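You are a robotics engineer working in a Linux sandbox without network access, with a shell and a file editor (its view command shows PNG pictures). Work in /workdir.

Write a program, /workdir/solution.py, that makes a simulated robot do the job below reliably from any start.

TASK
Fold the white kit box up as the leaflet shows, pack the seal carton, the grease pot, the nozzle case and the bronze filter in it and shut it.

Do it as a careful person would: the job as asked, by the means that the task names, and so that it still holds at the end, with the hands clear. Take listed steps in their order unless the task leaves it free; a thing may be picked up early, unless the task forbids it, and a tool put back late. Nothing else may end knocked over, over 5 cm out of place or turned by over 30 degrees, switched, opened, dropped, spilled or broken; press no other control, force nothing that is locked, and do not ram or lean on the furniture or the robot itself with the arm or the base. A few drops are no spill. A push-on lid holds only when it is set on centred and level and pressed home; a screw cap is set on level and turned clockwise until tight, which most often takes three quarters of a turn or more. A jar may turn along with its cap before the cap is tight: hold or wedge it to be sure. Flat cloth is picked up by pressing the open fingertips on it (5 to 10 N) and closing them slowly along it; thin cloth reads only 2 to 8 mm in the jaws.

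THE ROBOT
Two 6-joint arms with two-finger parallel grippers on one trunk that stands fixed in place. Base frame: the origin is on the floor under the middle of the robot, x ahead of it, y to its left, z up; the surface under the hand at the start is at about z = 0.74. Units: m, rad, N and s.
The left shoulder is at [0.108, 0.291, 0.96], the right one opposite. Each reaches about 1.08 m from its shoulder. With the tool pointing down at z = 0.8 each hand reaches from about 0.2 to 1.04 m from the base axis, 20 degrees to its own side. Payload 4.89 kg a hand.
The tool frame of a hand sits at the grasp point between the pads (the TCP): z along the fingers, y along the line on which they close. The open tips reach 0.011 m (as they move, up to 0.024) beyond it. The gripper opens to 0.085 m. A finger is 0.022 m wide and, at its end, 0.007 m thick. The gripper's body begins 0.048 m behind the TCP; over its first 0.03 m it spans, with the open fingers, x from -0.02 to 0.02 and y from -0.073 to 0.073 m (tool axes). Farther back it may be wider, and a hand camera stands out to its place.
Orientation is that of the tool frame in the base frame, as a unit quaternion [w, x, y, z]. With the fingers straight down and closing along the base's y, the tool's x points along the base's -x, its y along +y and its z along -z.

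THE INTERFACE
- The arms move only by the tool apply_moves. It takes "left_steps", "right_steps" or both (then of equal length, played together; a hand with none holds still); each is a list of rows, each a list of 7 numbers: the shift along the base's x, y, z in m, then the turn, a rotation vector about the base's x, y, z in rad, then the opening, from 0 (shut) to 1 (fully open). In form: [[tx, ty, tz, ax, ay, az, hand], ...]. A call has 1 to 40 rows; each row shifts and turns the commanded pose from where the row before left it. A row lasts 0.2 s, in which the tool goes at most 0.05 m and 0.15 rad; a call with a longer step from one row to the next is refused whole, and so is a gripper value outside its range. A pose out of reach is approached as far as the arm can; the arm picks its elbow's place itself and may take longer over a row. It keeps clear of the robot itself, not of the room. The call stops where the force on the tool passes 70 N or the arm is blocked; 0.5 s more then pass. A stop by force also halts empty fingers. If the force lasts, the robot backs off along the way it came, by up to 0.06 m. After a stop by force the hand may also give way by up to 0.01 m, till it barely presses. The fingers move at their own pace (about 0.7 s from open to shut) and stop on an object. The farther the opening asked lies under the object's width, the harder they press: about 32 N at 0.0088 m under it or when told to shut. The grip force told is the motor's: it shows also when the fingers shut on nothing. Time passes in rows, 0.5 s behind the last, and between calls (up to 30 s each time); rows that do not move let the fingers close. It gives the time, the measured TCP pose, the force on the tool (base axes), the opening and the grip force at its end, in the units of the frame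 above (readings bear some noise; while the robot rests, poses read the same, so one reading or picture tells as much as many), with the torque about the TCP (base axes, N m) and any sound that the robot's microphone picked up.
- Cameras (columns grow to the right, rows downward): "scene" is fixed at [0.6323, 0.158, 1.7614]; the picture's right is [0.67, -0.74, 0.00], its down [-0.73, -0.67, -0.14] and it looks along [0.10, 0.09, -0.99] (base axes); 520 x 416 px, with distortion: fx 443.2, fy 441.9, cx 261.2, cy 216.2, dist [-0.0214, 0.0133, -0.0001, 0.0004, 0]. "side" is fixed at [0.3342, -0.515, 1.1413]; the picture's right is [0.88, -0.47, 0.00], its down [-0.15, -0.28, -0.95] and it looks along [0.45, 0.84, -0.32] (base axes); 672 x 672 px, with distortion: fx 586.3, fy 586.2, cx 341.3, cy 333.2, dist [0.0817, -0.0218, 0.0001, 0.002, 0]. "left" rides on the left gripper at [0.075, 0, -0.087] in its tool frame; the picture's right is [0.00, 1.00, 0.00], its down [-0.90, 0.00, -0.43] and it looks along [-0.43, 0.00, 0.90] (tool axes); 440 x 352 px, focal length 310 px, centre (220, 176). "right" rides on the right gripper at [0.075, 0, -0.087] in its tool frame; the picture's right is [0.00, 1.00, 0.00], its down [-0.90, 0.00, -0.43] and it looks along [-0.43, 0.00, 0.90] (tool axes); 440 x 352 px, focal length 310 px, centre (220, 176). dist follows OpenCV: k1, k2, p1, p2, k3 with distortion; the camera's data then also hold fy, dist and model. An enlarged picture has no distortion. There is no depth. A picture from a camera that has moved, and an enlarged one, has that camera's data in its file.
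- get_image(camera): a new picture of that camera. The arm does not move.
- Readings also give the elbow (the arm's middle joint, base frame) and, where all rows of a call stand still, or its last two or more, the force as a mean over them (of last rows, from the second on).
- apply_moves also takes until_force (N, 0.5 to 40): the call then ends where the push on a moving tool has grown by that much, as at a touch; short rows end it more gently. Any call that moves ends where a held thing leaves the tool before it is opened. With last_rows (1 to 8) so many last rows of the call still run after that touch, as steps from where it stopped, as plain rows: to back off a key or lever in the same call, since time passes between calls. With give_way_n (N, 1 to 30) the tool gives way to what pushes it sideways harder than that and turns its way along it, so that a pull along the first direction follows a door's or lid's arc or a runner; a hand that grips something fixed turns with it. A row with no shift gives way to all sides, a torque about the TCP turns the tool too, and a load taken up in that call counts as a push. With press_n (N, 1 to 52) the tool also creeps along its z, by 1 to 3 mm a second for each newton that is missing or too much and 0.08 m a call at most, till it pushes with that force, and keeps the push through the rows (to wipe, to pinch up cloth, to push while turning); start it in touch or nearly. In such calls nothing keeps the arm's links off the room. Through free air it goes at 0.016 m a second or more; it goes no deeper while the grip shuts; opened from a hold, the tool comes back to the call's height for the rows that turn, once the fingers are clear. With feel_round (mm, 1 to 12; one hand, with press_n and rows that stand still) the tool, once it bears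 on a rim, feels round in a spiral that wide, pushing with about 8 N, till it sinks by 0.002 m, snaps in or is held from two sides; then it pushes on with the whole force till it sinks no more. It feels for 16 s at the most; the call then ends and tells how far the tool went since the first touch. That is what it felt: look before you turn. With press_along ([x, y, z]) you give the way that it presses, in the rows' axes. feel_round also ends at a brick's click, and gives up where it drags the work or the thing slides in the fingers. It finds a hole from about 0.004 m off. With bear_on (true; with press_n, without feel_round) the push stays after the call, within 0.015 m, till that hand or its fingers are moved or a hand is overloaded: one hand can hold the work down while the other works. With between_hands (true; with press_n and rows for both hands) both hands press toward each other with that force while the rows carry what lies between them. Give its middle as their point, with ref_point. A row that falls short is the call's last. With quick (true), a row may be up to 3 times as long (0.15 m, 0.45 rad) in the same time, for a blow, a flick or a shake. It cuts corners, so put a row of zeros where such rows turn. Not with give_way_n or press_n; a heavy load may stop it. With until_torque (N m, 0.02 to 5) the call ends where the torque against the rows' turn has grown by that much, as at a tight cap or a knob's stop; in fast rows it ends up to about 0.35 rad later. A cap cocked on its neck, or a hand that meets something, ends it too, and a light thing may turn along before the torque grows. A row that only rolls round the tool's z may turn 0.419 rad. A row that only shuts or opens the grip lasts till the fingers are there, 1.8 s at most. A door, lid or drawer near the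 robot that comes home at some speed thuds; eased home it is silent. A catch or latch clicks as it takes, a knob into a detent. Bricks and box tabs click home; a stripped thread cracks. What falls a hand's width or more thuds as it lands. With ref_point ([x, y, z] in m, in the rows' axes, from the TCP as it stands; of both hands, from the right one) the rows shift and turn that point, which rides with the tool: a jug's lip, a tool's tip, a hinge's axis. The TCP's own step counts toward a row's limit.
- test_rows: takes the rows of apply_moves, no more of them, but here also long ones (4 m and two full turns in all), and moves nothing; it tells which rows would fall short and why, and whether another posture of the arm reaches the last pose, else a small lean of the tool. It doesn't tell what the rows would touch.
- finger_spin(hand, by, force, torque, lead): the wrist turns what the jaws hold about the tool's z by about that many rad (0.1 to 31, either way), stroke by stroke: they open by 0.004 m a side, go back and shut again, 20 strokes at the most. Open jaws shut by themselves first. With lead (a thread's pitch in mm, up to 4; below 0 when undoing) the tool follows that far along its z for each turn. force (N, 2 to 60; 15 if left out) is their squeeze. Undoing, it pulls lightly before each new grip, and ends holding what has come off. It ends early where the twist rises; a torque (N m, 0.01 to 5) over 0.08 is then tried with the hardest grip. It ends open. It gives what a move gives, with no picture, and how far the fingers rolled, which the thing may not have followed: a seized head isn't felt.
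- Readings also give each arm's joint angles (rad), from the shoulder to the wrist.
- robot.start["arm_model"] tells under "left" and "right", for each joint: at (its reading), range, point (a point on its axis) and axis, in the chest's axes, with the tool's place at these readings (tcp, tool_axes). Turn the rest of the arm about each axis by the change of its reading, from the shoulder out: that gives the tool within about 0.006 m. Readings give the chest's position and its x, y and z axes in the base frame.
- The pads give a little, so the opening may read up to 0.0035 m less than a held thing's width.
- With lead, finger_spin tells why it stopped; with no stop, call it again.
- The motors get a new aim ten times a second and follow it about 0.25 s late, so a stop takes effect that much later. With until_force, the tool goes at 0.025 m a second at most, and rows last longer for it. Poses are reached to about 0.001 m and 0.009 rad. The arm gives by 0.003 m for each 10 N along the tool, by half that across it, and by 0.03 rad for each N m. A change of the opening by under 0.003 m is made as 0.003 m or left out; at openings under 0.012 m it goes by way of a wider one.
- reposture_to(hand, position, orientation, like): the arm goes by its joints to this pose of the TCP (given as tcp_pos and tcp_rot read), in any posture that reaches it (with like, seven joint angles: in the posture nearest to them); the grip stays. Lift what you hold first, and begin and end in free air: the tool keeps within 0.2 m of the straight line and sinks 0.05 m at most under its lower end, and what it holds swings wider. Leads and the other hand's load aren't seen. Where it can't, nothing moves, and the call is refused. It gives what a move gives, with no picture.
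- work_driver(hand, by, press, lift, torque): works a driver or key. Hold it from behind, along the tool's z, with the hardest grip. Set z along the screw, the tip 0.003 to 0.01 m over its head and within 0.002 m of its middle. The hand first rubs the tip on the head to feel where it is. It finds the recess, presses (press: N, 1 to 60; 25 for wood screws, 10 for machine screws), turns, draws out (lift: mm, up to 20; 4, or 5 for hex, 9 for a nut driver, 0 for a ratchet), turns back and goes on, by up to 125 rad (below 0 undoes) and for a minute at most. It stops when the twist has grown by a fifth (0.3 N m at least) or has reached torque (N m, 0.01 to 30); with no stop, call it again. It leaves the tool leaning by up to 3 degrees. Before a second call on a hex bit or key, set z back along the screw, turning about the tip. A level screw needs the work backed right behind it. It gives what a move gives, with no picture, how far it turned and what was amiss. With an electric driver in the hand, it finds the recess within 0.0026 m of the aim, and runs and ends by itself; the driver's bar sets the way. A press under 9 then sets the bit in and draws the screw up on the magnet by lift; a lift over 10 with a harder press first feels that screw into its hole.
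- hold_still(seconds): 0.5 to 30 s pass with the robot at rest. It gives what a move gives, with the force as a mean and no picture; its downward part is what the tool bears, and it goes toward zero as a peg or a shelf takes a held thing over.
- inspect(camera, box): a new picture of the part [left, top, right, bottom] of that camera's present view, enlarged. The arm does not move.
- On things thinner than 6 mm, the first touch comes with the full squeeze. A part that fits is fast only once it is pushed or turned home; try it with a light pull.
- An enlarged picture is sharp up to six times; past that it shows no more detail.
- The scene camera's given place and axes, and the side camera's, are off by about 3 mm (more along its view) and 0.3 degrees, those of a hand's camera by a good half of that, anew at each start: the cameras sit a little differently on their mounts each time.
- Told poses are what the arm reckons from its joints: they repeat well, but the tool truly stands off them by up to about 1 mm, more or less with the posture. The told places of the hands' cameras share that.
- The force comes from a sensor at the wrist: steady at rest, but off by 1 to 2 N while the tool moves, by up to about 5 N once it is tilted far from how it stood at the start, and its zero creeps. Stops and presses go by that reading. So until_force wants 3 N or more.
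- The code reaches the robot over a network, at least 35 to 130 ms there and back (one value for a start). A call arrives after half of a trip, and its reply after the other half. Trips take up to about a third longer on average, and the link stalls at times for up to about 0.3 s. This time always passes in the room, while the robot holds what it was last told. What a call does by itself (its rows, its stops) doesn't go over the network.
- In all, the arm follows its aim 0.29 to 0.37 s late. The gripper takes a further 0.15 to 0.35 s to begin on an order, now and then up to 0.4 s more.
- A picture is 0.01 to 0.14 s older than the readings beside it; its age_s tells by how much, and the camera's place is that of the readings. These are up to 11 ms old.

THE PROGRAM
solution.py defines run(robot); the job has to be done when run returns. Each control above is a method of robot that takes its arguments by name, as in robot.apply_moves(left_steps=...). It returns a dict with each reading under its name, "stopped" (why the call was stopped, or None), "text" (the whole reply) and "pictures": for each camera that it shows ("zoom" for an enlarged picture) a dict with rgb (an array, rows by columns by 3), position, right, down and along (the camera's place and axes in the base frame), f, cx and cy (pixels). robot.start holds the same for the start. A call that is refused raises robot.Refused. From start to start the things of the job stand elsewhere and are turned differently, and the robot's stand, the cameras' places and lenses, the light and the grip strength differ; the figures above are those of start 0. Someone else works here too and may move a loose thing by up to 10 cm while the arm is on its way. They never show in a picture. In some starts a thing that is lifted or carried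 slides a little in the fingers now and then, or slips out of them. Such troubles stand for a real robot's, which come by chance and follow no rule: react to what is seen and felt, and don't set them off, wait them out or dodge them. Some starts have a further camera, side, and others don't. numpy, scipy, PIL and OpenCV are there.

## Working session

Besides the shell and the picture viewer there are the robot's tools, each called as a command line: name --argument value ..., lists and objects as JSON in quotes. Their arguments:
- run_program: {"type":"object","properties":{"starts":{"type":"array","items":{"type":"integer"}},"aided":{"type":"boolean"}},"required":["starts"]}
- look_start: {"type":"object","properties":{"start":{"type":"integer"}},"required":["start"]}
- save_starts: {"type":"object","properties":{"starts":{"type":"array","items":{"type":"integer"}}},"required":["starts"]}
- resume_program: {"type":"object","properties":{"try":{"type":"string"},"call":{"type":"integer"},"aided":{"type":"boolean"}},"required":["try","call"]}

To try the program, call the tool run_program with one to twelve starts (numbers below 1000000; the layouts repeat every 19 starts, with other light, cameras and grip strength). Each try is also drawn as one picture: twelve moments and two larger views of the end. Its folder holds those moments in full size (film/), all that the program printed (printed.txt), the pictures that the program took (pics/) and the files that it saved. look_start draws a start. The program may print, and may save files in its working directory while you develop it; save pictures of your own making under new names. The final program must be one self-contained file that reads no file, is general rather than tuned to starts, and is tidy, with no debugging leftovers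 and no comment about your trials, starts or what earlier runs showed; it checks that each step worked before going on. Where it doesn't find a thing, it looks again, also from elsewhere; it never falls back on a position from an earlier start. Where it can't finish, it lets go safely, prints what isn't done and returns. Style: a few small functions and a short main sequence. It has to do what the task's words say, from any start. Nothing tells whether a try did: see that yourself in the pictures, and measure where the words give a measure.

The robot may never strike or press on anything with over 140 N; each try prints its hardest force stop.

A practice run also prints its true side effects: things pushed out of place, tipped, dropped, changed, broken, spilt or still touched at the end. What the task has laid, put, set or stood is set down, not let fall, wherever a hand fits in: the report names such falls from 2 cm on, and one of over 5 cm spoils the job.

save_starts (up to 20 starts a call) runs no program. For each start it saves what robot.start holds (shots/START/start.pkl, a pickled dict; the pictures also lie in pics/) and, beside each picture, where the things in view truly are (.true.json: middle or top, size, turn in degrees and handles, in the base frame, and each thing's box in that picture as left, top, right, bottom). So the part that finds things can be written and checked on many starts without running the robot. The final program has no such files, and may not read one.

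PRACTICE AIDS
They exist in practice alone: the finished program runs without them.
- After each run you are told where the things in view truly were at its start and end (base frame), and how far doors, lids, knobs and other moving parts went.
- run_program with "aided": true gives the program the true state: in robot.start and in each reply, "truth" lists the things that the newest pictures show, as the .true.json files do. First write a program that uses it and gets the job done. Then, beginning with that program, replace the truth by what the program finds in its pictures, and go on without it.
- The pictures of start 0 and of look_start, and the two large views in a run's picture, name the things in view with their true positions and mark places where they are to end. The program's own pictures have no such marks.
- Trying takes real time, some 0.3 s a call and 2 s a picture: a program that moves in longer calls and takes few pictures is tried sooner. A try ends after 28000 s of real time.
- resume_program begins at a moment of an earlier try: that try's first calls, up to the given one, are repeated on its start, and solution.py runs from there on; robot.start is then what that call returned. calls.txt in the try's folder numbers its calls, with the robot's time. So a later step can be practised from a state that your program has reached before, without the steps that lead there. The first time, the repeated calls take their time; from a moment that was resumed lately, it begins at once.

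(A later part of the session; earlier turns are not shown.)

run_program --starts '[19,26]' --aided true

```text
start 19: the program ran to its end; ended at 463 s after 203 calls; force stops 0; side effects: none; picture: runs/052_start19/film.png
truly, at the start (base frame, m): white kit box middle [0.767, 0.197, 0.741], turned -105.0 degrees; seal carton middle [0.62, 0.364, 0.749], turned 58.0 degrees; white kit box inside top [0.769, 0.197, 0.743], turned -105.0 degrees; grease pot middle [0.652, 0.436, 0.75], turned 3.0 degrees; nozzle case middle [0.678, 0.017, 0.749], turned -26.0 degrees; bronze filter middle [0.843, 0.004, 0.751], turned 7.0 degrees; green primer bottle middle [0.603, -0.132, 0.777], turned 22.0 degrees; blue flush bottle middle [0.603, -0.074, 0.782], turned 22.0 degrees; yellow oil bottle middle [0.603, -0.19, 0.779], turned 22.0 degrees; purple threadlocker bottle middle [0.603, -0.248, 0.775], turned 22.0 degrees; red sealant bottle middle [0.603, -0.306, 0.775], turned 22.0 degrees; black caddy middle [0.785, -0.19, 0.753], turned 0.0 degrees; white kit box right front ear middle [0.649, 0.118, 0.741], turned to -0.0 degrees (shut 90.0, open 0.0); white kit box right side middle [0.739, 0.093, 0.741], turned to 0.0 degrees (shut 90.0, open 0.0); white kit box inner wall middle [0.632, 0.234, 0.741], turned to 0.0 degrees (shut 90.0, open 0.0); white kit box left front ear middle [0.706, 0.326, 0.741], turned to -0.0 degrees (shut 90.0, open 0.0)
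truly, at the end (base frame, m): white kit box middle [0.632, 0.174, 0.741], turned -92.0 degrees; seal carton middle [0.734, 0.454, 0.749], turned 90.0 degrees; white kit box inside top [0.634, 0.174, 0.743], turned -92.0 degrees; grease pot middle [0.652, 0.436, 0.75], turned 3.0 degrees; nozzle case middle [0.818, 0.453, 0.749], turned 90.0 degrees; bronze filter middle [0.898, 0.459, 0.751], turned 112.0 degrees; yellow oil bottle middle [0.603, -0.19, 0.779], turned 22.0 degrees; purple threadlocker bottle middle [0.603, -0.248, 0.775], turned 22.0 degrees; white kit box left front ear middle [0.567, 0.236, 0.763], turned to 86.9 degrees (shut 90.0, open 0.0); green primer bottle middle [0.603, -0.132, 0.777], turned 22.0 degrees; red sealant bottle middle [0.603, -0.306, 0.775], turned 22.0 degrees; blue flush bottle middle [0.603, -0.074, 0.782], turned 22.0 degrees; white kit box left side middle [0.635, 0.261, 0.763], turned to 90.0 degrees (shut 90.0, open 0.0); white kit box inner wall middle [0.492, 0.179, 0.742], turned to -0.0 degrees (shut 90.0, open 0.0); white kit box wall top middle [0.517, 0.178, 0.742], turned to -0.0 degrees (shut 90.0, open 0.0); white kit box front wall middle [0.541, 0.178, 0.742], turned to 0.1 degrees (shut 90.0, open 0.0)
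truly, parts that move: white kit box right front ear turns from 90 (shut) to 0 (open) degrees: -0 at the start, -49.6 to 170.1 on the way, 88.5 at the end; white kit box right side turns from 90 (shut) to 0 (open) degrees: 0 at the start, 0 to 151.8 on the way, 90.5 at the end; white kit box inner wall turns from 90 (shut) to 0 (open) degrees: 0 at the start, 0 to 0 on the way, -0 at the end; white kit box left front ear turns from 90 (shut) to 0 (open) degrees: -0 at the start, -46.5 to 168.9 on the way, 86.9 at the end; white kit box wall top turns from 90 (shut) to 0 (open) degrees: -0 at the start, -0 to -0 on the way, -0 at the end; white kit box front wall turns from 90 (shut) to 0 (open) degrees: -0 at the start, -0 to 0.1 on the way, 0.1 at the end; white kit box left side turns from 90 (shut) to 0 (open) degrees: 0 at the start, 0 to 151 on the way, 90 at the end; white kit box left back ear turns from 90 (shut) to 0 (open) degrees: 0 at the start, -46.5 to 168.3 on the way, 87.6 at the end
Trouble (set the parts aside): the nozzle case is not held squarely.
Trouble (set the parts aside): stopped in row 25 (left hand): the held thing left the tool; the commanded pose is now the measured one.
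Trouble (fold the right side up): stopped in row 3 (left hand): the held thing left the tool; the commanded pose is now the measured one.
Trouble (fold the left side up): stopped in row 3 (right hand): the held thing left the tool; the commanded pose is now the measured one.
Trouble (fold the right ears in): stopped in row 3 (left hand): the held thing left the tool; the commanded pose is now the measured one.
Trouble (fold the left ears in): stopped in row 3 (right hand): the held thing left the tool; the commanded pose is now the measured one.
Not done: dev stop, and all that follows it.

start 26: the program ran to its end; ended at 247 s after 106 calls; force stops 0; side effects: none; picture: runs/052_start26/film.png
truly, at the start (base frame, m): white kit box middle [0.647, 0.076, 0.741], turned -101.0 degrees; seal carton middle [0.645, 0.393, 0.749], turned -2.0 degrees; white kit box inside top [0.649, 0.076, 0.743], turned -101.0 degrees; grease pot middle [0.7, 0.288, 0.75], turned 132.0 degrees; nozzle case middle [0.506, -0.065, 0.749], turned -21.0 degrees; bronze filter middle [0.76, -0.071, 0.753], turned 65.0 degrees; blue flush bottle middle [0.503, -0.124, 0.782], turned 22.0 degrees; green primer bottle middle [0.503, -0.182, 0.777], turned 22.0 degrees; yellow oil bottle middle [0.503, -0.24, 0.779], turned 22.0 degrees; white kit box left front ear middle [0.577, 0.2, 0.741], turned to 0.0 degrees (shut 90.0, open 0.0); white kit box right front ear middle [0.535, -0.012, 0.741], turned to -0.0 degrees (shut 90.0, open 0.0); white kit box right side middle [0.626, -0.03, 0.741], turned to 0.0 degrees (shut 90.0, open 0.0); purple threadlocker bottle middle [0.503, -0.298, 0.775], turned 22.0 degrees; black caddy middle [0.685, -0.24, 0.753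], turned 0.0 degrees; white kit box left side middle [0.668, 0.182, 0.741], turned to 0.0 degrees (shut 90.0, open 0.0); white kit box right back ear middle [0.714, -0.048, 0.742], turned to 0.0 degrees (shut 90.0, open 0.0)
truly, at the end (base frame, m): white kit box middle [0.525, 0.169, 0.741], turned -91.0 degrees; seal carton middle [0.645, 0.393, 0.749], turned -2.0 degrees; white kit box inside top [0.527, 0.169, 0.743], turned -91.0 degrees; grease pot middle [0.492, 0.412, 0.75], turned 177.0 degrees; nozzle case middle [0.734, 0.413, 0.749], turned -90.0 degrees; bronze filter middle [0.814, 0.415, 0.751], turned 113.0 degrees; yellow oil bottle middle [0.503, -0.24, 0.779], turned 22.0 degrees; green primer bottle middle [0.503, -0.182, 0.777], turned 22.0 degrees; purple threadlocker bottle middle [0.503, -0.298, 0.775], turned 22.0 degrees; blue flush bottle middle [0.503, -0.124, 0.782], turned 22.0 degrees; white kit box left front ear middle [0.433, 0.278, 0.742], turned to 0.5 degrees (shut 90.0, open 0.0); red sealant bottle middle [0.503, -0.356, 0.775], turned 22.0 degrees; white kit box left side middle [0.526, 0.277, 0.742], turned to 0.1 degrees (shut 90.0, open 0.0); white kit box left back ear middle [0.616, 0.276, 0.742], turned to 1.2 degrees (shut 90.0, open 0.0); black caddy middle [0.685, -0.24, 0.753], turned 0.0 degrees; white kit box front wall middle [0.434, 0.17, 0.742], turned to 0.2 degrees (shut 90.0, open 0.0)
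truly, parts that move: white kit box left front ear turns from 90 (shut) to 0 (open) degrees: 0 at the start, 0 to 0.5 on the way, 0.5 at the end; white kit box right front ear turns from 90 (shut) to 0 (open) degrees: -0 at the start, -0 to 0.5 on the way, 0.4 at the end; white kit box right side turns from 90 (shut) to 0 (open) degrees: 0 at the start, 0 to 0.2 on the way, 0 at the end; white kit box left side turns from 90 (shut) to 0 (open) degrees: 0 at the start, -0.1 to 0.1 on the way, 0.1 at the end; white kit box right back ear turns from 90 (shut) to 0 (open) degrees: 0 at the start, 0 to 1 on the way, 0.9 at the end; white kit box inner wall turns from 90 (shut) to 0 (open) degrees: 0 at the start, 0 to 0 on the way, -0 at the end; white kit box wall top turns from 90 (shut) to 0 (open) degrees: 0 at the start, 0 to 0 on the way, -0 at the end; white kit box front wall turns from 90 (shut) to 0 (open) degrees: -0 at the start, -0 to 0.2 on the way, 0.2 at the end
Trouble (fold the right side up): stopped in row 3 (left hand): the held thing left the tool; the commanded pose is now the measured one.
Not done: fold the right side up, and all that follows it.
```

```bash
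cd /workdir; ls runs | tail -2; cut -c1-200 runs/052_start19/log.txt | grep -v "travel<view\|PIC" | head -90
```

```text
052_start19
052_start26
7 14s travel<feel_table L(-99 242 39.3)F(1 -0 0)g0 | 
8 16s lower<feel_table L(-98 241 -1.3)F(-0 -1 2)g0 |  STOP:touch
   table [  0.           0.         739.00048399] 544.0 456.0
9 18s travel<lift<feel_table L(-99 242 119.4)F(0 -0 0)g0 | 
== set the parts aside
   grasp seal carton [619. 363.] 56 [[0.01, 236.0, 0.0, 40.0], [0.08, 56.0, 0.0, 40.0]]
16 38s travel<carry<set_a_part_aside L(-186 123 59.9)F(0 -0 1)g64 | 
   hover 0.90 [3. 3.] 0
18 41s lower<carry<set_a_part_aside L(-184 126 8.9)F(-0 -0 1)g64 | 
19 43s grip<carry<set_a_part_aside L(-184 126 4.3)F(0 -0 1)g39 | carton=(621,363,9,y56,t0)
20 47s carry<set_a_part_aside<achieve L(-100 243 34.0)F(1 -0 0)g39 | carton=(734,454,39,y90,t0)
21 49s lower<carry<set_a_part_aside L(-100 243 4.2)F(1 -0 1)g39 | carton=(734,454,9,y90,t0) STOP:touch
22 51s grip<carry<set_a_part_aside L(-100 243 6.9)F(1 -0 1)g54 | 
23 53s travel<lift<carry L(-99 243 119.2)F(0 -0 0)g54 | 
   grasp nozzle case [681.  19.] 152 [[0.04, 152.0, 0.0, 26.0], [0.14, 152.0, 20.0, 26.0]]
30 71s travel<carry<set_a_part_aside L(-36 -194 58.8)F(0 -0 0)g50 | 
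   hover 0.88 [-1. -4.] 0
32 74s lower<carry<set_a_part_aside L(-37 -199 8.2)F(0 -0 0)g50 | case=(620,29,9,y-26,t0)
33 76s grip<carry<set_a_part_aside L(-37 -199 4.6)F(1 0 1)g18 | 
PRINT Trouble (set the parts aside): the nozzle case is not held squarely.
34 77s travel<lift<let_go L(-37 -198 119.1)F(-0 0 0)g18 R(-198 -484 228.7)F(-0 1 -0)g0 | 
   grasp nozzle case [622.  33.] 152 [[0.04, 152.0, 0.0, 26.0], [0.14, 152.0, 20.0, 26.0]]
41 96s travel<carry<set_a_part_aside L(-97 -196 57.5)F(0 -0 1)g50 | 
   hover 0.66 [ 0. -6.] 4
43 99s lower<carry<set_a_part_aside L(-95 -202 8.8)F(-0 -0 1)g50 | 
44 101s grip<carry<set_a_part_aside L(-95 -202 5.7)F(0 -1 1)g26 | case=(619,28,9,y-28,t0)
45 109s carry<set_a_part_aside<achieve L(-19 264 35.5)F(-0 -1 0)g26 | case=(818,453,39,y90,t0)
46 112s lower<carry<set_a_part_aside L(-19 264 5.7)F(0 -1 2)g26 | case=(818,453,9,y90,t0) STOP:touch
47 113s grip<carry<set_a_part_aside L(-19 264 7.0)F(-0 -0 0)g40 | 
48 115s travel<lift<carry L(-19 264 118.6)F(1 -0 0)g40 | 
   grasp bronze filter [845.   6.] 0 [[0.1, 225.0, 20.0, 29.0], [0.11, 210.0, 20.0, 29.0]]
55 133s travel<carry<set_a_part_aside L(124 -166 61.2)F(-1 -1 2)g53 | 
   hover 0.77 [-2. -3.] 0
57 136s lower<carry<set_a_part_aside L(123 -168 12.0)F(-1 -1 2)g53 | 
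58 137s grip<carry<set_a_part_aside L(124 -167 9.3)F(-1 -1 2)g30 | filter=(844,3,11,y7,t0)
59 143s carry<set_a_part_aside<achieve L(73 238 38.4)F(-0 -1 0)g21 | filter=(900,368,11,y52,t0) STOP:stopped in row 25 (left hand): the held thing left the tool; the commanded pose is now the measured
PRINT Trouble (set the parts aside): stopped in row 25 (left hand): the held thing left the tool; the commanded pose is now the measured one.
60 144s travel<lift<let_go L(73 238 119.1)F(-0 -1 1)g21 R(-199 -485 228.6)F(0 0 0)g0 | 
   grasp bronze filter [897. 366.] 0 [[0.01, 210.0, 0.0, 29.0], [0.02, 195.0, 0.0, 29.0]]
67 163s travel<carry<set_a_part_aside L(82 197 58.1)F(0 0 1)g53 | 
   hover 0.87 [2. 0.] 0
69 166s lower<carry<set_a_part_aside L(83 196 8.0)F(0 -0 1)g53 | 
70 168s grip<carry<set_a_part_aside L(83 196 4.8)F(0 -0 1)g30 | filter=(901,366,11,y52,t0)
71 172s carry<set_a_part_aside<achieve L(58 286 35.0)F(0 -0 -0)g30 | filter=(898,460,41,y112,t0)
72 175s lower<carry<set_a_part_aside L(58 285 4.9)F(0 -0 1)g30 | filter=(898,459,11,y112,t0) STOP:touch
73 176s grip<carry<set_a_part_aside L(58 285 6.1)F(0 0 0)g43 | 
74 178s travel<lift<carry L(58 286 118.7)F(0 0 0)g43 | 
== slide the blank into place
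   fit 1.00 (765.7 196.4 -15.52) {}
83 200s travel<slide_blank<achieve L(-14 91 126.5)F(0 -0 2)g0 R(41 -92 125.9)F(0 1 0)g0 | 
84 201s touch<slide_blank<achieve L(-14 89 51.7)F(-0 -0 2)g0 | 
85 204s lower<touch<slide_blank L(-14 89 5.4)F(1 -0 3)g0 | box=(767,198,-15,t0) STOP:touch
86 205s touch<slide_blank<achieve R(43 -92 51.6)F(1 1 1)g0 | 
87 207s lower<touch<slide_blank R(43 -93 6.5)F(1 1 2)g0 |  STOP:touch
88 212s slide_blank<achieve<achieve L(-51 74 5.6)F(3 2 11)g0 R(34 -96 6.3)F(4 2 8)g0 | RFE=1 RBE=1 box=(651,180,-9,t0)
89 213s travel<lift<slide_blank L(-52 74 113.7)F(0 0 2)g0 R(33 -96 114.4)F(1 1 -0)g0 | box=(650,180,-9,t0)
   fit 0.42 (623.7 166.4 -2.90) {}
   fit 0.96 (648.9 179.2 -9.56) {}
101 234s travel<slide_blank<achieve L(-9 91 126.8)F(1 -0 2)g0 R(37 -93 126.3)F(0 1 1)g0 | 
102 235s touch<slide_blank<achieve L(-10 91 51.2)F(0 -0 2)g0 | 
103 238s lower<touch<slide_blank L(-10 91 5.5)F(0 0 3)g0 | box=(651,180,-9,t0) STOP:touch
104 239s touch<slide_blank<achieve R(36 -93 51.4)F(0 1 1)g0 | 
105 242s lower<touch<slide_blank R(36 -93 6.5)F(1 1 2)g0 |  STOP:touch
106 243s slide_blank<achieve<achieve L(-23 88 5.2)F(5 2 12)g0 R(38 -93 6.2)F(3 1 8)g0 | box=(633,174,-4,t0)
107 245s travel<lift<slide_blank L(-24 87 114.1)F(0 -0 2)g0 R(37 -94 114.4)F(0 1 -0)g0 | 
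   fit 0.96 (631.5 173.3 -4.08) {}
110 252s travel<slide_blank<achieve L(-6 92 126.6)F(-0 0 2)g0 R(33 -94 126.2)F(0 0 0)g0 | 
111 253s touch<slide_blank<achieve L(-6 92 50.8)F(1 -0 2)g0 | 
112 256s lower<touch<slide_blank L(-6 92 5.5)F(1 0 3)g0 |  STOP:touch
113 257s touch<slide_blank<achieve R(33 -93 50.2)F(1 1 0)g0 | 
114 260s lower<touch<slide_blank R(33 -93 6.5)F(1 1 1)g0 |  STOP:touch
115 261s slide_blank<achieve<achieve L(-11 90 5.1)F(6 2 12)g0 R(33 -94 6.2)F(0 2 10)g0 | box=(630,173,-2,t0)
116 263s travel<lift<slide_blank L(-13 89 115.0)F(-0 -0 2)g0 R(33 -95 114.4)F(0 1 -0)g0 | box=(629,173,-2,t0)
   fit 0.96 (627.5 171.6 -2.32) {}
   fit 0.96 (629.0 173.4 -2.33) {}
   fit 0.96 (627.8 171.6 -2.32) {}
== fold the right side up
   fit 0.96 (628.3 172.5 -2.33) {'right side': np.float64(0.2)}
125 284s travel<take_hold<fold_side L(0 43 124.6)F(1 1 1)g42 R(-2 -147 89.2)F(-0 0 0)g0 | 
126 285s touch<hold_down<take_hold L(-0 42 48.6)F(1 0 1)g42 | 
127 288s lower<touch<hold_down L(-1 43 5.0)F(1 0 3)g42 |  STOP:touch
128 290s hold_down<take_hold<fold_side L(-0 43 4.3)F(-3 1 31)g43 | LBE=0
129 291s push<peel<fold_side R(-2 -143 30.0)F(-0 1 1)g0 | 
130 293s lower<peel<fold_side R(-2 -143 -0.1)F(0 1 1)g0 |  STOP:touch
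131 295s push<peel<fold_side R(-1 -135 -0.4)F(0 -5 3)g0 | 
132 296s push<peel<fold_side R(-1 -134 -0.1)F(-2 -14 5)g0 | 
133 297s push<peel<fold_side R(-1 -134 -0.1)F(-0 -17 5)g0 | 
134 300s push<peel<fold_side R(-1 -118 33.3)F(-1 -10 8)g0 | RS=52 box=(629,174,-2,t0)
135 302s push<fold_side<achieve R(-1 -146 32.7)F(-0 1 0)g0 | RS=22
136 305s push<fold_side<achieve R(-2 -153 10.5)F(0 1 0)g0 | box=(630,174,-2,t0)
```

```bash
cd /workdir/work/src; wc -l *.py; cat p1.py
```

```text
    9 d.py
   15 d1.py
    8 d2.py
  179 p1.py
   17 p2a.py
   67 p2b.py
  122 p2d.py
  246 p3.py
  306 p4.py
   44 wrap.py
 1013 total
"""Fold the kit box up, pack the four parts in it and shut it.

Lengths are in mm, angles in degrees and forces in N. The box's frame lies on the table under the
middle of its base, with x toward the lid and y to the left.
"""
from collections import namedtuple

import cv2
import numpy as np
from scipy.optimize import least_squares
from scipy.spatial.transform import Rotation

HANDS = ("left", "right")
SIGN = {"left": 1, "right": -1}
OTHER = {"left": "right", "right": "left"}
HIGH = 120  # fingertips at this height clear the bottles and the box's walls
WOOD = np.float32([190, 155, 108])  # pictures are balanced so that the table has this colour
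CHART_X, CHART_Y = np.arange(250, 1150, 2.0), np.arange(-350, 700, 2.0)  # the area that is searched

# shows_at: the height of the part's colour; berth: its place in the box
Part = namedtuple("Part", "name colour length width bore shows_at berth")
PARTS = [Part("nozzle case", "orange", 62, 26, 0, 9, (-10, -38)),
         Part("bronze filter", "bronze", 29, 29, 17, 21, (42, -38)),
         Part("seal carton", "green", 56, 40, 0, 9, (-14, 34)),
         Part("grease pot", "blue", 38, 38, 0, 17, (39, 34))]


class Setback(Exception):
    """A step did not go as it should."""


def require(condition, complaint):
    if not condition:
        raise Setback(complaint)


# ---------------------------------------------------------------- poses and motion

def unit(angle):
    return np.array([np.cos(np.radians(angle)), np.sin(np.radians(angle))])


def wrap(angle, period=360):
    return (angle + period / 2) % period - period / 2


def leaning(lean):
    return Rotation.from_rotvec([-lean[1], lean[0], 0], degrees=True)


def attitude(pose):
    """The tool's rotation in a pose [x, y, z, camera heading, lean in x, lean in y, gap]."""
    return leaning(pose[4:6]) * Rotation.from_euler("xz", [180, pose[3]], degrees=True)


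def finger_length(gap):
    """How far the fingertips stand beyond the TCP."""
    return np.interp(gap, [0, 21, 42.5, 64, 85], [24.2, 24.4, 22.5, 18.2, 11.1])


class Frame:
    """An upright frame, placed and turned in the base frame."""

    def __init__(self, x, y, z, heading=0):
        self.origin, self.heading = np.array([x, y, z], float), heading
        self.turn = Rotation.from_euler("z", heading, degrees=True)

    def world(self, points):
        return self.origin + self.turn.apply(points)

    def local(self, points):
        return self.turn.inv().apply(points - self.origin)

    def sub(self, x, y, heading=0):
        return Frame(*self.world([x, y, 0]), self.heading + heading)

    def tip(self, x, y, z, cam, lean=0, roll=0, gap=0, beside=(0, 0)):
        """The pose that puts the fingertips, or a point beside them (tool x, y), at x, y, z.

        The hand's camera stands out toward the heading cam. The hand leans that way by lean,
        and toward cam + 90 by roll.
        """
        tilt = lean * unit(self.heading + cam) + roll * unit(self.heading + cam + 90)
        pose = np.array([*self.world([x, y, z]), (self.heading + cam) % 360, *tilt, gap])
        pose[:3] -= attitude(pose).apply([*beside, finger_length(gap)])
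        return pose


def raised(pose, by):
    return pose + [0, 0, by, 0, 0, 0, 0]


def opened(pose, gap):
    return np.append(pose[:6], gap)


def rows_along(start, path, counts):
    """The rows of apply_moves that lead through the poses of a path."""
    rows = []
    for goal, count in zip(path, counts):
        poses = np.linspace(start, goal, count + 1)
        for a, b in zip(poses, poses[1:]):
            turn = (attitude(b) * attitude(a).inv()).as_rotvec()
            rows.append([float(v) for v in (*(b - a)[:3] / 1000, *turn, min(goal[6] / 85, 1))])
        start = goal
    return rows


class Arms:
    """The two arms, moved through absolute poses."""

    def __init__(self, robot):
        self.robot, self.reading = robot, robot.start
        self.aim = {hand: self.measured(hand) for hand in HANDS}

    def gap(self, hand):
        return self.reading[hand + "_finger_gap"] * 1000

    def force(self, hand):
        return np.array(self.reading[hand + "_ft_force"])

    def measured(self, hand):
        rotation = Rotation.from_quat(np.roll(self.reading[hand + "_tcp_rot"], -1))
        up = rotation.apply([0, 0, -1])
        lean = np.degrees(up[:2] / np.sinc(np.arccos(min(up[2], 1)) / np.pi))
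        side = (leaning(lean).inv() * rotation).apply([1, 0, 0])
        cam = np.degrees(np.arctan2(side[1], side[0])) % 360
        return np.array([*np.array(self.reading[hand + "_tcp_pos"]) * 1000, cam, *lean, self.gap(hand)])

    def tips(self, hand):
        pose = self.measured(hand)
        return pose[:3] + attitude(pose).apply([0, 0, finger_length(pose[6])])

    def settle(self, *hands):
        """Take the measured poses as the commanded ones, which holds for unloaded hands."""
        for hand in hands:
            self.aim[hand] = opened(self.measured(hand), self.aim[hand][6])

    def move(self, paths, step=40, turn=8, **options):
        """Play {hand: pose or poses} together; tell whether an until_force ended the move."""
        paths = {hand: np.atleast_2d(path) for hand, path in paths.items()}
        legs = [np.diff([self.aim[hand], *path], axis=0) for hand, path in paths.items()]
        sizes = [np.maximum(np.linalg.norm(leg[:, :3], axis=1) / step,
                            np.linalg.norm(leg[:, 3:6], axis=1) / turn) for leg in legs]
        counts = np.maximum(1, np.ceil(np.max(sizes, axis=0) - 1e-6)).astype(int)
        rows = {hand: rows_along(self.aim[hand], path, counts) for hand, path in paths.items()}
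        for first in range(0, counts.sum(), 40):
            steps = {hand + "_steps": rows[hand][first:first + 40] for hand in paths}
            self.reading = self.robot.apply_moves(**steps, **options)
            stopped, short = self.reading["stopped"], "out of reach" in self.reading["text"]
            if stopped or short:
                break
        self.aim.update({hand: path[-1].copy() for hand, path in paths.items()})
        if stopped or short or "press_n" in options:
            self.settle(*paths)
        require(not short, "a pose is out of reach")
        require(not stopped or ("until_force" in options and "changed by" in stopped), stopped)
        return bool(stopped)

    def travel(self, paths):
        """Move through free air and come to rest."""
        self.move({hand: [*np.atleast_2d(path), *[np.atleast_2d(path)[-1]] * 2] for hand, path in paths.items()})
        self.settle(*paths)

    def lower(self, hand, pose):
        """Feel the way to a pose; tell whether something was touched before it."""
        return self.move({hand: pose}, step=5, until_force=4)

    def grip(self, hand, gap):
        self.move({hand: [opened(self.aim[hand], gap)] * 2})
        return self.gap(hand)

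    def wait(self, seconds):
        self.reading = self.robot.hold_still(seconds=seconds)

    def picture(self, camera):
        return self.robot.get_image(camera=camera)["pictures"][camera]
```

```bash
cd /workdir/work/src; cat p3.py
```

```text
# ---------------------------------------------------------------- looking

class Job:
    """The arms, and what is known of the table, the box and the parts."""

    def __init__(self, robot):
        self.arms = Arms(robot)
        self.table = Frame(0, 0, 740)
        self.front = self.row = self.wood = self.box = None
        self.angles, self.parts, self.offset, self.clicked = {}, {}, np.zeros(3), False

    def rest(self):
        return {"left": self.table.tip(450, 360, 220, 180), "right": self.table.tip(450, -220, 220, 180)}

    def angle(self, crease):
        return self.angles.get(crease, 0)


def view(job, hand, x, y, height, cam=90, lean=-25, gap=0):
    """A picture by a hand's camera from above x, y; it looks straight down at the default lean."""
    pose = job.table.tip(x, y, height, cam, lean, gap=gap)
    pose[:3] = job.table.world([x, y, height]) - attitude(pose).apply([75, 0, -87])
    job.arms.travel({**job.rest(), hand: pose})
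    picture = job.arms.picture(hand)
    return {**picture, "position": picture["position"] + job.offset / 1000 * (hand == "left")}


def chart(job, height=480):
    """Look over the whole table, and note where its bare wood and its edges are."""
    pictures = [view(job, hand, 620, y, height, gap=85) for hand, y in (("right", -110), ("left", 150), ("left", 400))]
    wood = np.max([materials(picture, CHART_X, CHART_Y, job.table.origin[2])["wood"] for picture in pictures], axis=0)
    job.wood = cv2.medianBlur(np.uint8(wood > 0.5), 3)
    require(job.wood.mean() > 0.05, "the table is not in view")
    job.front = CHART_X[job.wood.sum(axis=1) > 60][0]
    job.row = min(CHART_Y[job.wood.sum(axis=0) > 60][-1] - 170, 470)  # farther out, the forearm would meet a wall
    return pictures


def find_parts(job):
    """Find all four parts; look from lower down and through the scene camera for any that does not show."""
    pictures = chart(job)
    for more in (lambda: [], lambda: chart(job, 380), lambda: [job.arms.picture("scene")]):
        pictures += more()
        found = {part: spot_part(part, pictures, job.table.origin[2]) for part in PARTS}
        missing = [part.name for part, (score, _) in found.items() if score < 0.4]
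        if not missing:
            job.parts = {part: place for part, (_, place) in found.items()}
            job.box = job.box or spot_box(pictures, job.angles, job.table.origin[2])
            return
    raise Setback("not found: " + ", ".join(missing))


def look(job, *free, eye=(55, -15, 400), cam=90, lean=-25):
    """Measure the box's place and the angles of the free creases; search for the box if it is not there."""
    for _ in range(2):
        x, y, _ = job.box.world([*eye[:2], 0])
        picture = view(job, "left", min(x, 720), y, eye[2], cam, lean)
        share, box, angles = fit_box(picture, job.box, job.angles, free)
        log('   fit %.2f (%.1f %.1f %.2f)' % (share, *box.origin[:2], box.heading), {k: round(angles[k], 1) for k in free if k in angles})
        if share > 0.7:
            job.box, job.angles = box, angles
            return picture
        job.box = spot_box(chart(job) + [job.arms.picture("scene")], job.angles, job.table.origin[2])
    raise Setback("the box does not look as it should")


def calibrate(job):
    """Two opposite views of the blank tell how far the left camera sits off its told place."""
    look(job, eye=(55, 15, 400), cam=270)
    opposite = job.box.origin
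    look(job)
    job.offset = (opposite - job.box.origin) / 2


# ---------------------------------------------------------------- touching

def lift(job, *hands, height=HIGH):
    arms, level = job.arms, job.table.origin[2] + height
    arms.travel({hand: raised(arms.aim[hand], max(level - arms.tips(hand)[2], 10)) for hand in hands})


def touch(job, hand, pose):
    """Bring a hand down on a surface that it should meet at this pose."""
    job.arms.move({hand: raised(pose, 45)})
    touched = job.arms.lower(hand, raised(pose, -10))
    require(touched and abs(job.arms.aim[hand][2] - pose[2]) < 8, "a fingertip did not land where it should")


def hold_down(job, hand, pose):
    """Press the card to the table at this pose and keep pressing."""
    touch(job, hand, pose)
    job.arms.move({hand: [job.arms.aim[hand]] * 5}, press_n=30, press_along=[0, 0, -1], bear_on=True)


def feel_table(job):
    """Find the table's height with a fingertip."""
    chart(job)
    pose = free_spot(job).tip(0, 0, 0, 180)
    job.arms.travel({"left": [raised(pose, HIGH), raised(pose, 40)]})
    require(job.arms.lower("left", raised(pose, -30)), "the table is not felt")
    job.table = Frame(0, 0, job.arms.tips("left")[2] + 0.3)
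    log('   table', job.table.origin, job.front, job.row)
    lift(job, "left")


def let_go(job):
    """Set down and release whatever is held, and take both hands up."""
    arms = job.arms
    for hand in HANDS:
        if arms.gap(hand) > arms.aim[hand][6] + 2:
            if arms.gap(hand) > 15:
                arms.lower(hand, raised(arms.aim[hand], -80))
            arms.grip(hand, min(arms.gap(hand) + 20, 85))
    lift(job, *HANDS, height=200 if job.angle("back wall") > 20 else HIGH)


# ---------------------------------------------------------------- moving the parts

def free_spot(job):
    """A bare place in the row that runs along the table's left side."""
    room = cv2.distanceTransform(np.uint8(job.wood | (CHART_X < job.front + 6)[:, None]), cv2.DIST_L2, 5) * 2
    room = np.minimum(room[:, np.searchsorted(CHART_Y, job.row)], 62)
    room[(CHART_X < job.front + 50) | (CHART_X > min(job.front + 390, 910))] = 0
    return job.table.sub(CHART_X[room.argmax()], job.row)


def obstacles(job):
    """The cells of the chart where something stands."""
    flat = [name for name in PANELS if folded(name, np.c_[PANELS[name][3], [0] * len(PANELS[name][3])], job.angles)[:, 2].max() < 10]
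    card = footprint(job.box, job.angles, CHART_X, CHART_Y, flat)
    card = cv2.erode(card, np.ones((9, 9))) if job.angle("front wall") > 45 else cv2.dilate(card, np.ones((9, 9)))
    return cv2.morphologyEx(np.uint8(~(job.wood | card).astype(bool) & (CHART_X > job.front + 6)[:, None]),
                            cv2.MORPH_OPEN, np.ones((3, 3)))


def choose_grasp(job, part, packing):
    """The left hand's camera heading, lean and the width between its pads that best clear the neighbours."""
    place, blocked, options = job.parts[part], obstacles(job), []
    shoulder = np.array(job.arms.robot.start["arm_model"]["left"]["point"][0][:2]) * 1000
    for turn in range(0, 360, 90 if part.length > part.width else 15):
        cam, width = (place.heading + turn) % 360, part.length if turn % 180 else part.width
        out, along = np.meshgrid(np.arange(width / 2 + 10, 74, 2), np.arange(-18, 19, 3))
        points = np.vstack([place.sub(0, 0, turn).world(np.c_[along.ravel(), s * out.ravel(), 0 * out.ravel()]) for s in (1, -1)])
        hits = blocked[np.searchsorted(CHART_X[:-1], points[:, 0]), np.searchsorted(CHART_Y[:-1], points[:, 1])]
        crowding = np.mean(hits * np.tile(np.where(out.ravel() < width / 2 + 22, 40, 10), 2))
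        for lean in (0, 20, 35):
            wrist = place.origin[:2] + 262 * np.sin(np.radians(lean)) * unit(cam)
            if 45 <= cam <= 315 and wrist[1] < job.row + 12 and np.linalg.norm(wrist - shoulder) < 880:
                awkward = (width > part.width) * (2 if packing else 0.15) + lean / 200 + abs(cam - 225) / 2000
                options.append((crowding + awkward, cam, lean, width))
    require(options, f"the {part.name} is out of reach")
    log('   grasp', part.name, place.origin[:2], place.heading, [np.round(o, 2).tolist() for o in sorted(options)[:2]])
    return min(options)[1:]


def carry(job, part, packing=False):
    """Take a part to its berth in the box, or else to the row. It stays as low as it can on the way."""
    arms, place = job.arms, job.parts[part]
    cam, lean, width = choose_grasp(job, part, packing)

    def over(frame, height, heading, gap=width - 8):
        low_corner = 11 * np.sin(np.radians(lean))
        return opened(Frame(*frame.origin).tip(0, 0, 6 + low_corner + height, heading, lean, gap=width), gap)

    wide = min(width + 24, 85)
    arms.travel({"left": [over(place, HIGH, cam, wide), over(place, 50, cam, wide)]})
    score, seen = match_part(part, arms.picture("left"), place, 12)
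    log('   hover %.2f' % score, seen.origin[:2] - place.origin[:2], seen.heading - place.heading)
    require(score > 0.3 and abs(wrap(seen.heading - place.heading, 180)) < 15, f"the {part.name} is not where it was")
    require(not arms.lower("left", over(seen, 0, cam, wide)), f"the fingers met something over the {part.name}")
    require(abs(arms.grip("left", width - 8) - width + 1) < 4, f"the {part.name} is not held squarely")

    if packing and width == part.width and lean <= 20:
        goal, turned = job.box.sub(*part.berth), job.box.heading + 180
    else:
        goal, turned = free_spot(job), 270 if width == part.width else 180
    height = 56 if job.angle("front wall") > 45 else 30
    halt = job.table.sub(goal.origin[0], job.row - 90)
    arms.move({"left": [over(seen, height, cam), over(halt, height, cam), over(halt, height, turned),
                        over(goal, height, turned)]}, step=25)
    arms.lower("left", over(goal, -8, turned))
    if arms.aim["left"][2] > over(goal, 15, turned)[2]:
        arms.move({"left": [over(goal, height, turned), over(halt, height, turned)]}, step=25)
        raise Setback(f"something is in the way of the {part.name}")
    arms.grip("left", min(width + 14, 85))
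    lift(job, "left")


def parts_in_the_way(job):
    return sorted((part for part in PARTS if job.parts[part].origin[1] < job.row - 25),
                  key=lambda part: -job.parts[part].origin[1])


def parts_aside(job):
    find_parts(job)
    return not parts_in_the_way(job)


def set_a_part_aside(job):
    carry(job, parts_in_the_way(job)[0])


def packed(job, part):
    find_parts(job)
    look(job, "back wall", "lid", eye=FRONT_EYE)
    return np.linalg.norm(job.box.local(job.parts[part].origin)[:2] - part.berth) < 12


def pack(job, part):
    carry(job, part, packing=True)


# ---------------------------------------------------------------- sliding the blank into place

def work_place(job):
    """Where both hands reach all round the box, with its front wall's flap over the table's edge."""
    return job.table.sub(max(job.front + 80, 490), 170)


def blank_in_place(job):
    look(job)
    x, y, _ = work_place(job).local(job.box.origin)
    return abs(x) < 5 and abs(y) < 10 and abs(wrap(job.box.heading)) < 2.5


def slide_blank(job):
    """Press two fingertips on the blank and slide it. A large turn is made in the middle of the table."""
    arms, start = job.arms, np.array([*job.box.origin[:2], wrap(job.box.heading)])
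    if abs(start[2]) < 36:
        turn, way = -start[2], np.linspace(start, [*work_place(job).origin[:2], 0], 5)
    else:
        turn, middle = np.clip(-start[2], -70, 70), np.array([job.front + 160, job.row - 285])
        way = [start] + [[*middle - 57 * unit(heading), heading] for heading in np.linspace(start[2], start[2] + turn, 9)]
    spread = 95 * unit(100 - turn / 2 - start[2])
    paths = {}
    for hand in HANDS:
        points = [job.table.sub(*place).sub(*([15, 0] + SIGN[hand] * spread)).origin for place in way]
        paths[hand] = np.array([Frame(*point).tip(0, 0, 7, 135 * SIGN[hand], 20) for point in points])
    arms.travel({hand: raised(paths[hand][0], HIGH) for hand in HANDS})
    for hand in HANDS:
        touch(job, hand, paths[hand][0])
    arms.move({hand: raised(path, arms.aim[hand][2] - 5 - path[0, 2]) for hand, path in paths.items()}, step=12)
    job.box = job.table.sub(*way[-1])
    lift(job, *HANDS)
```

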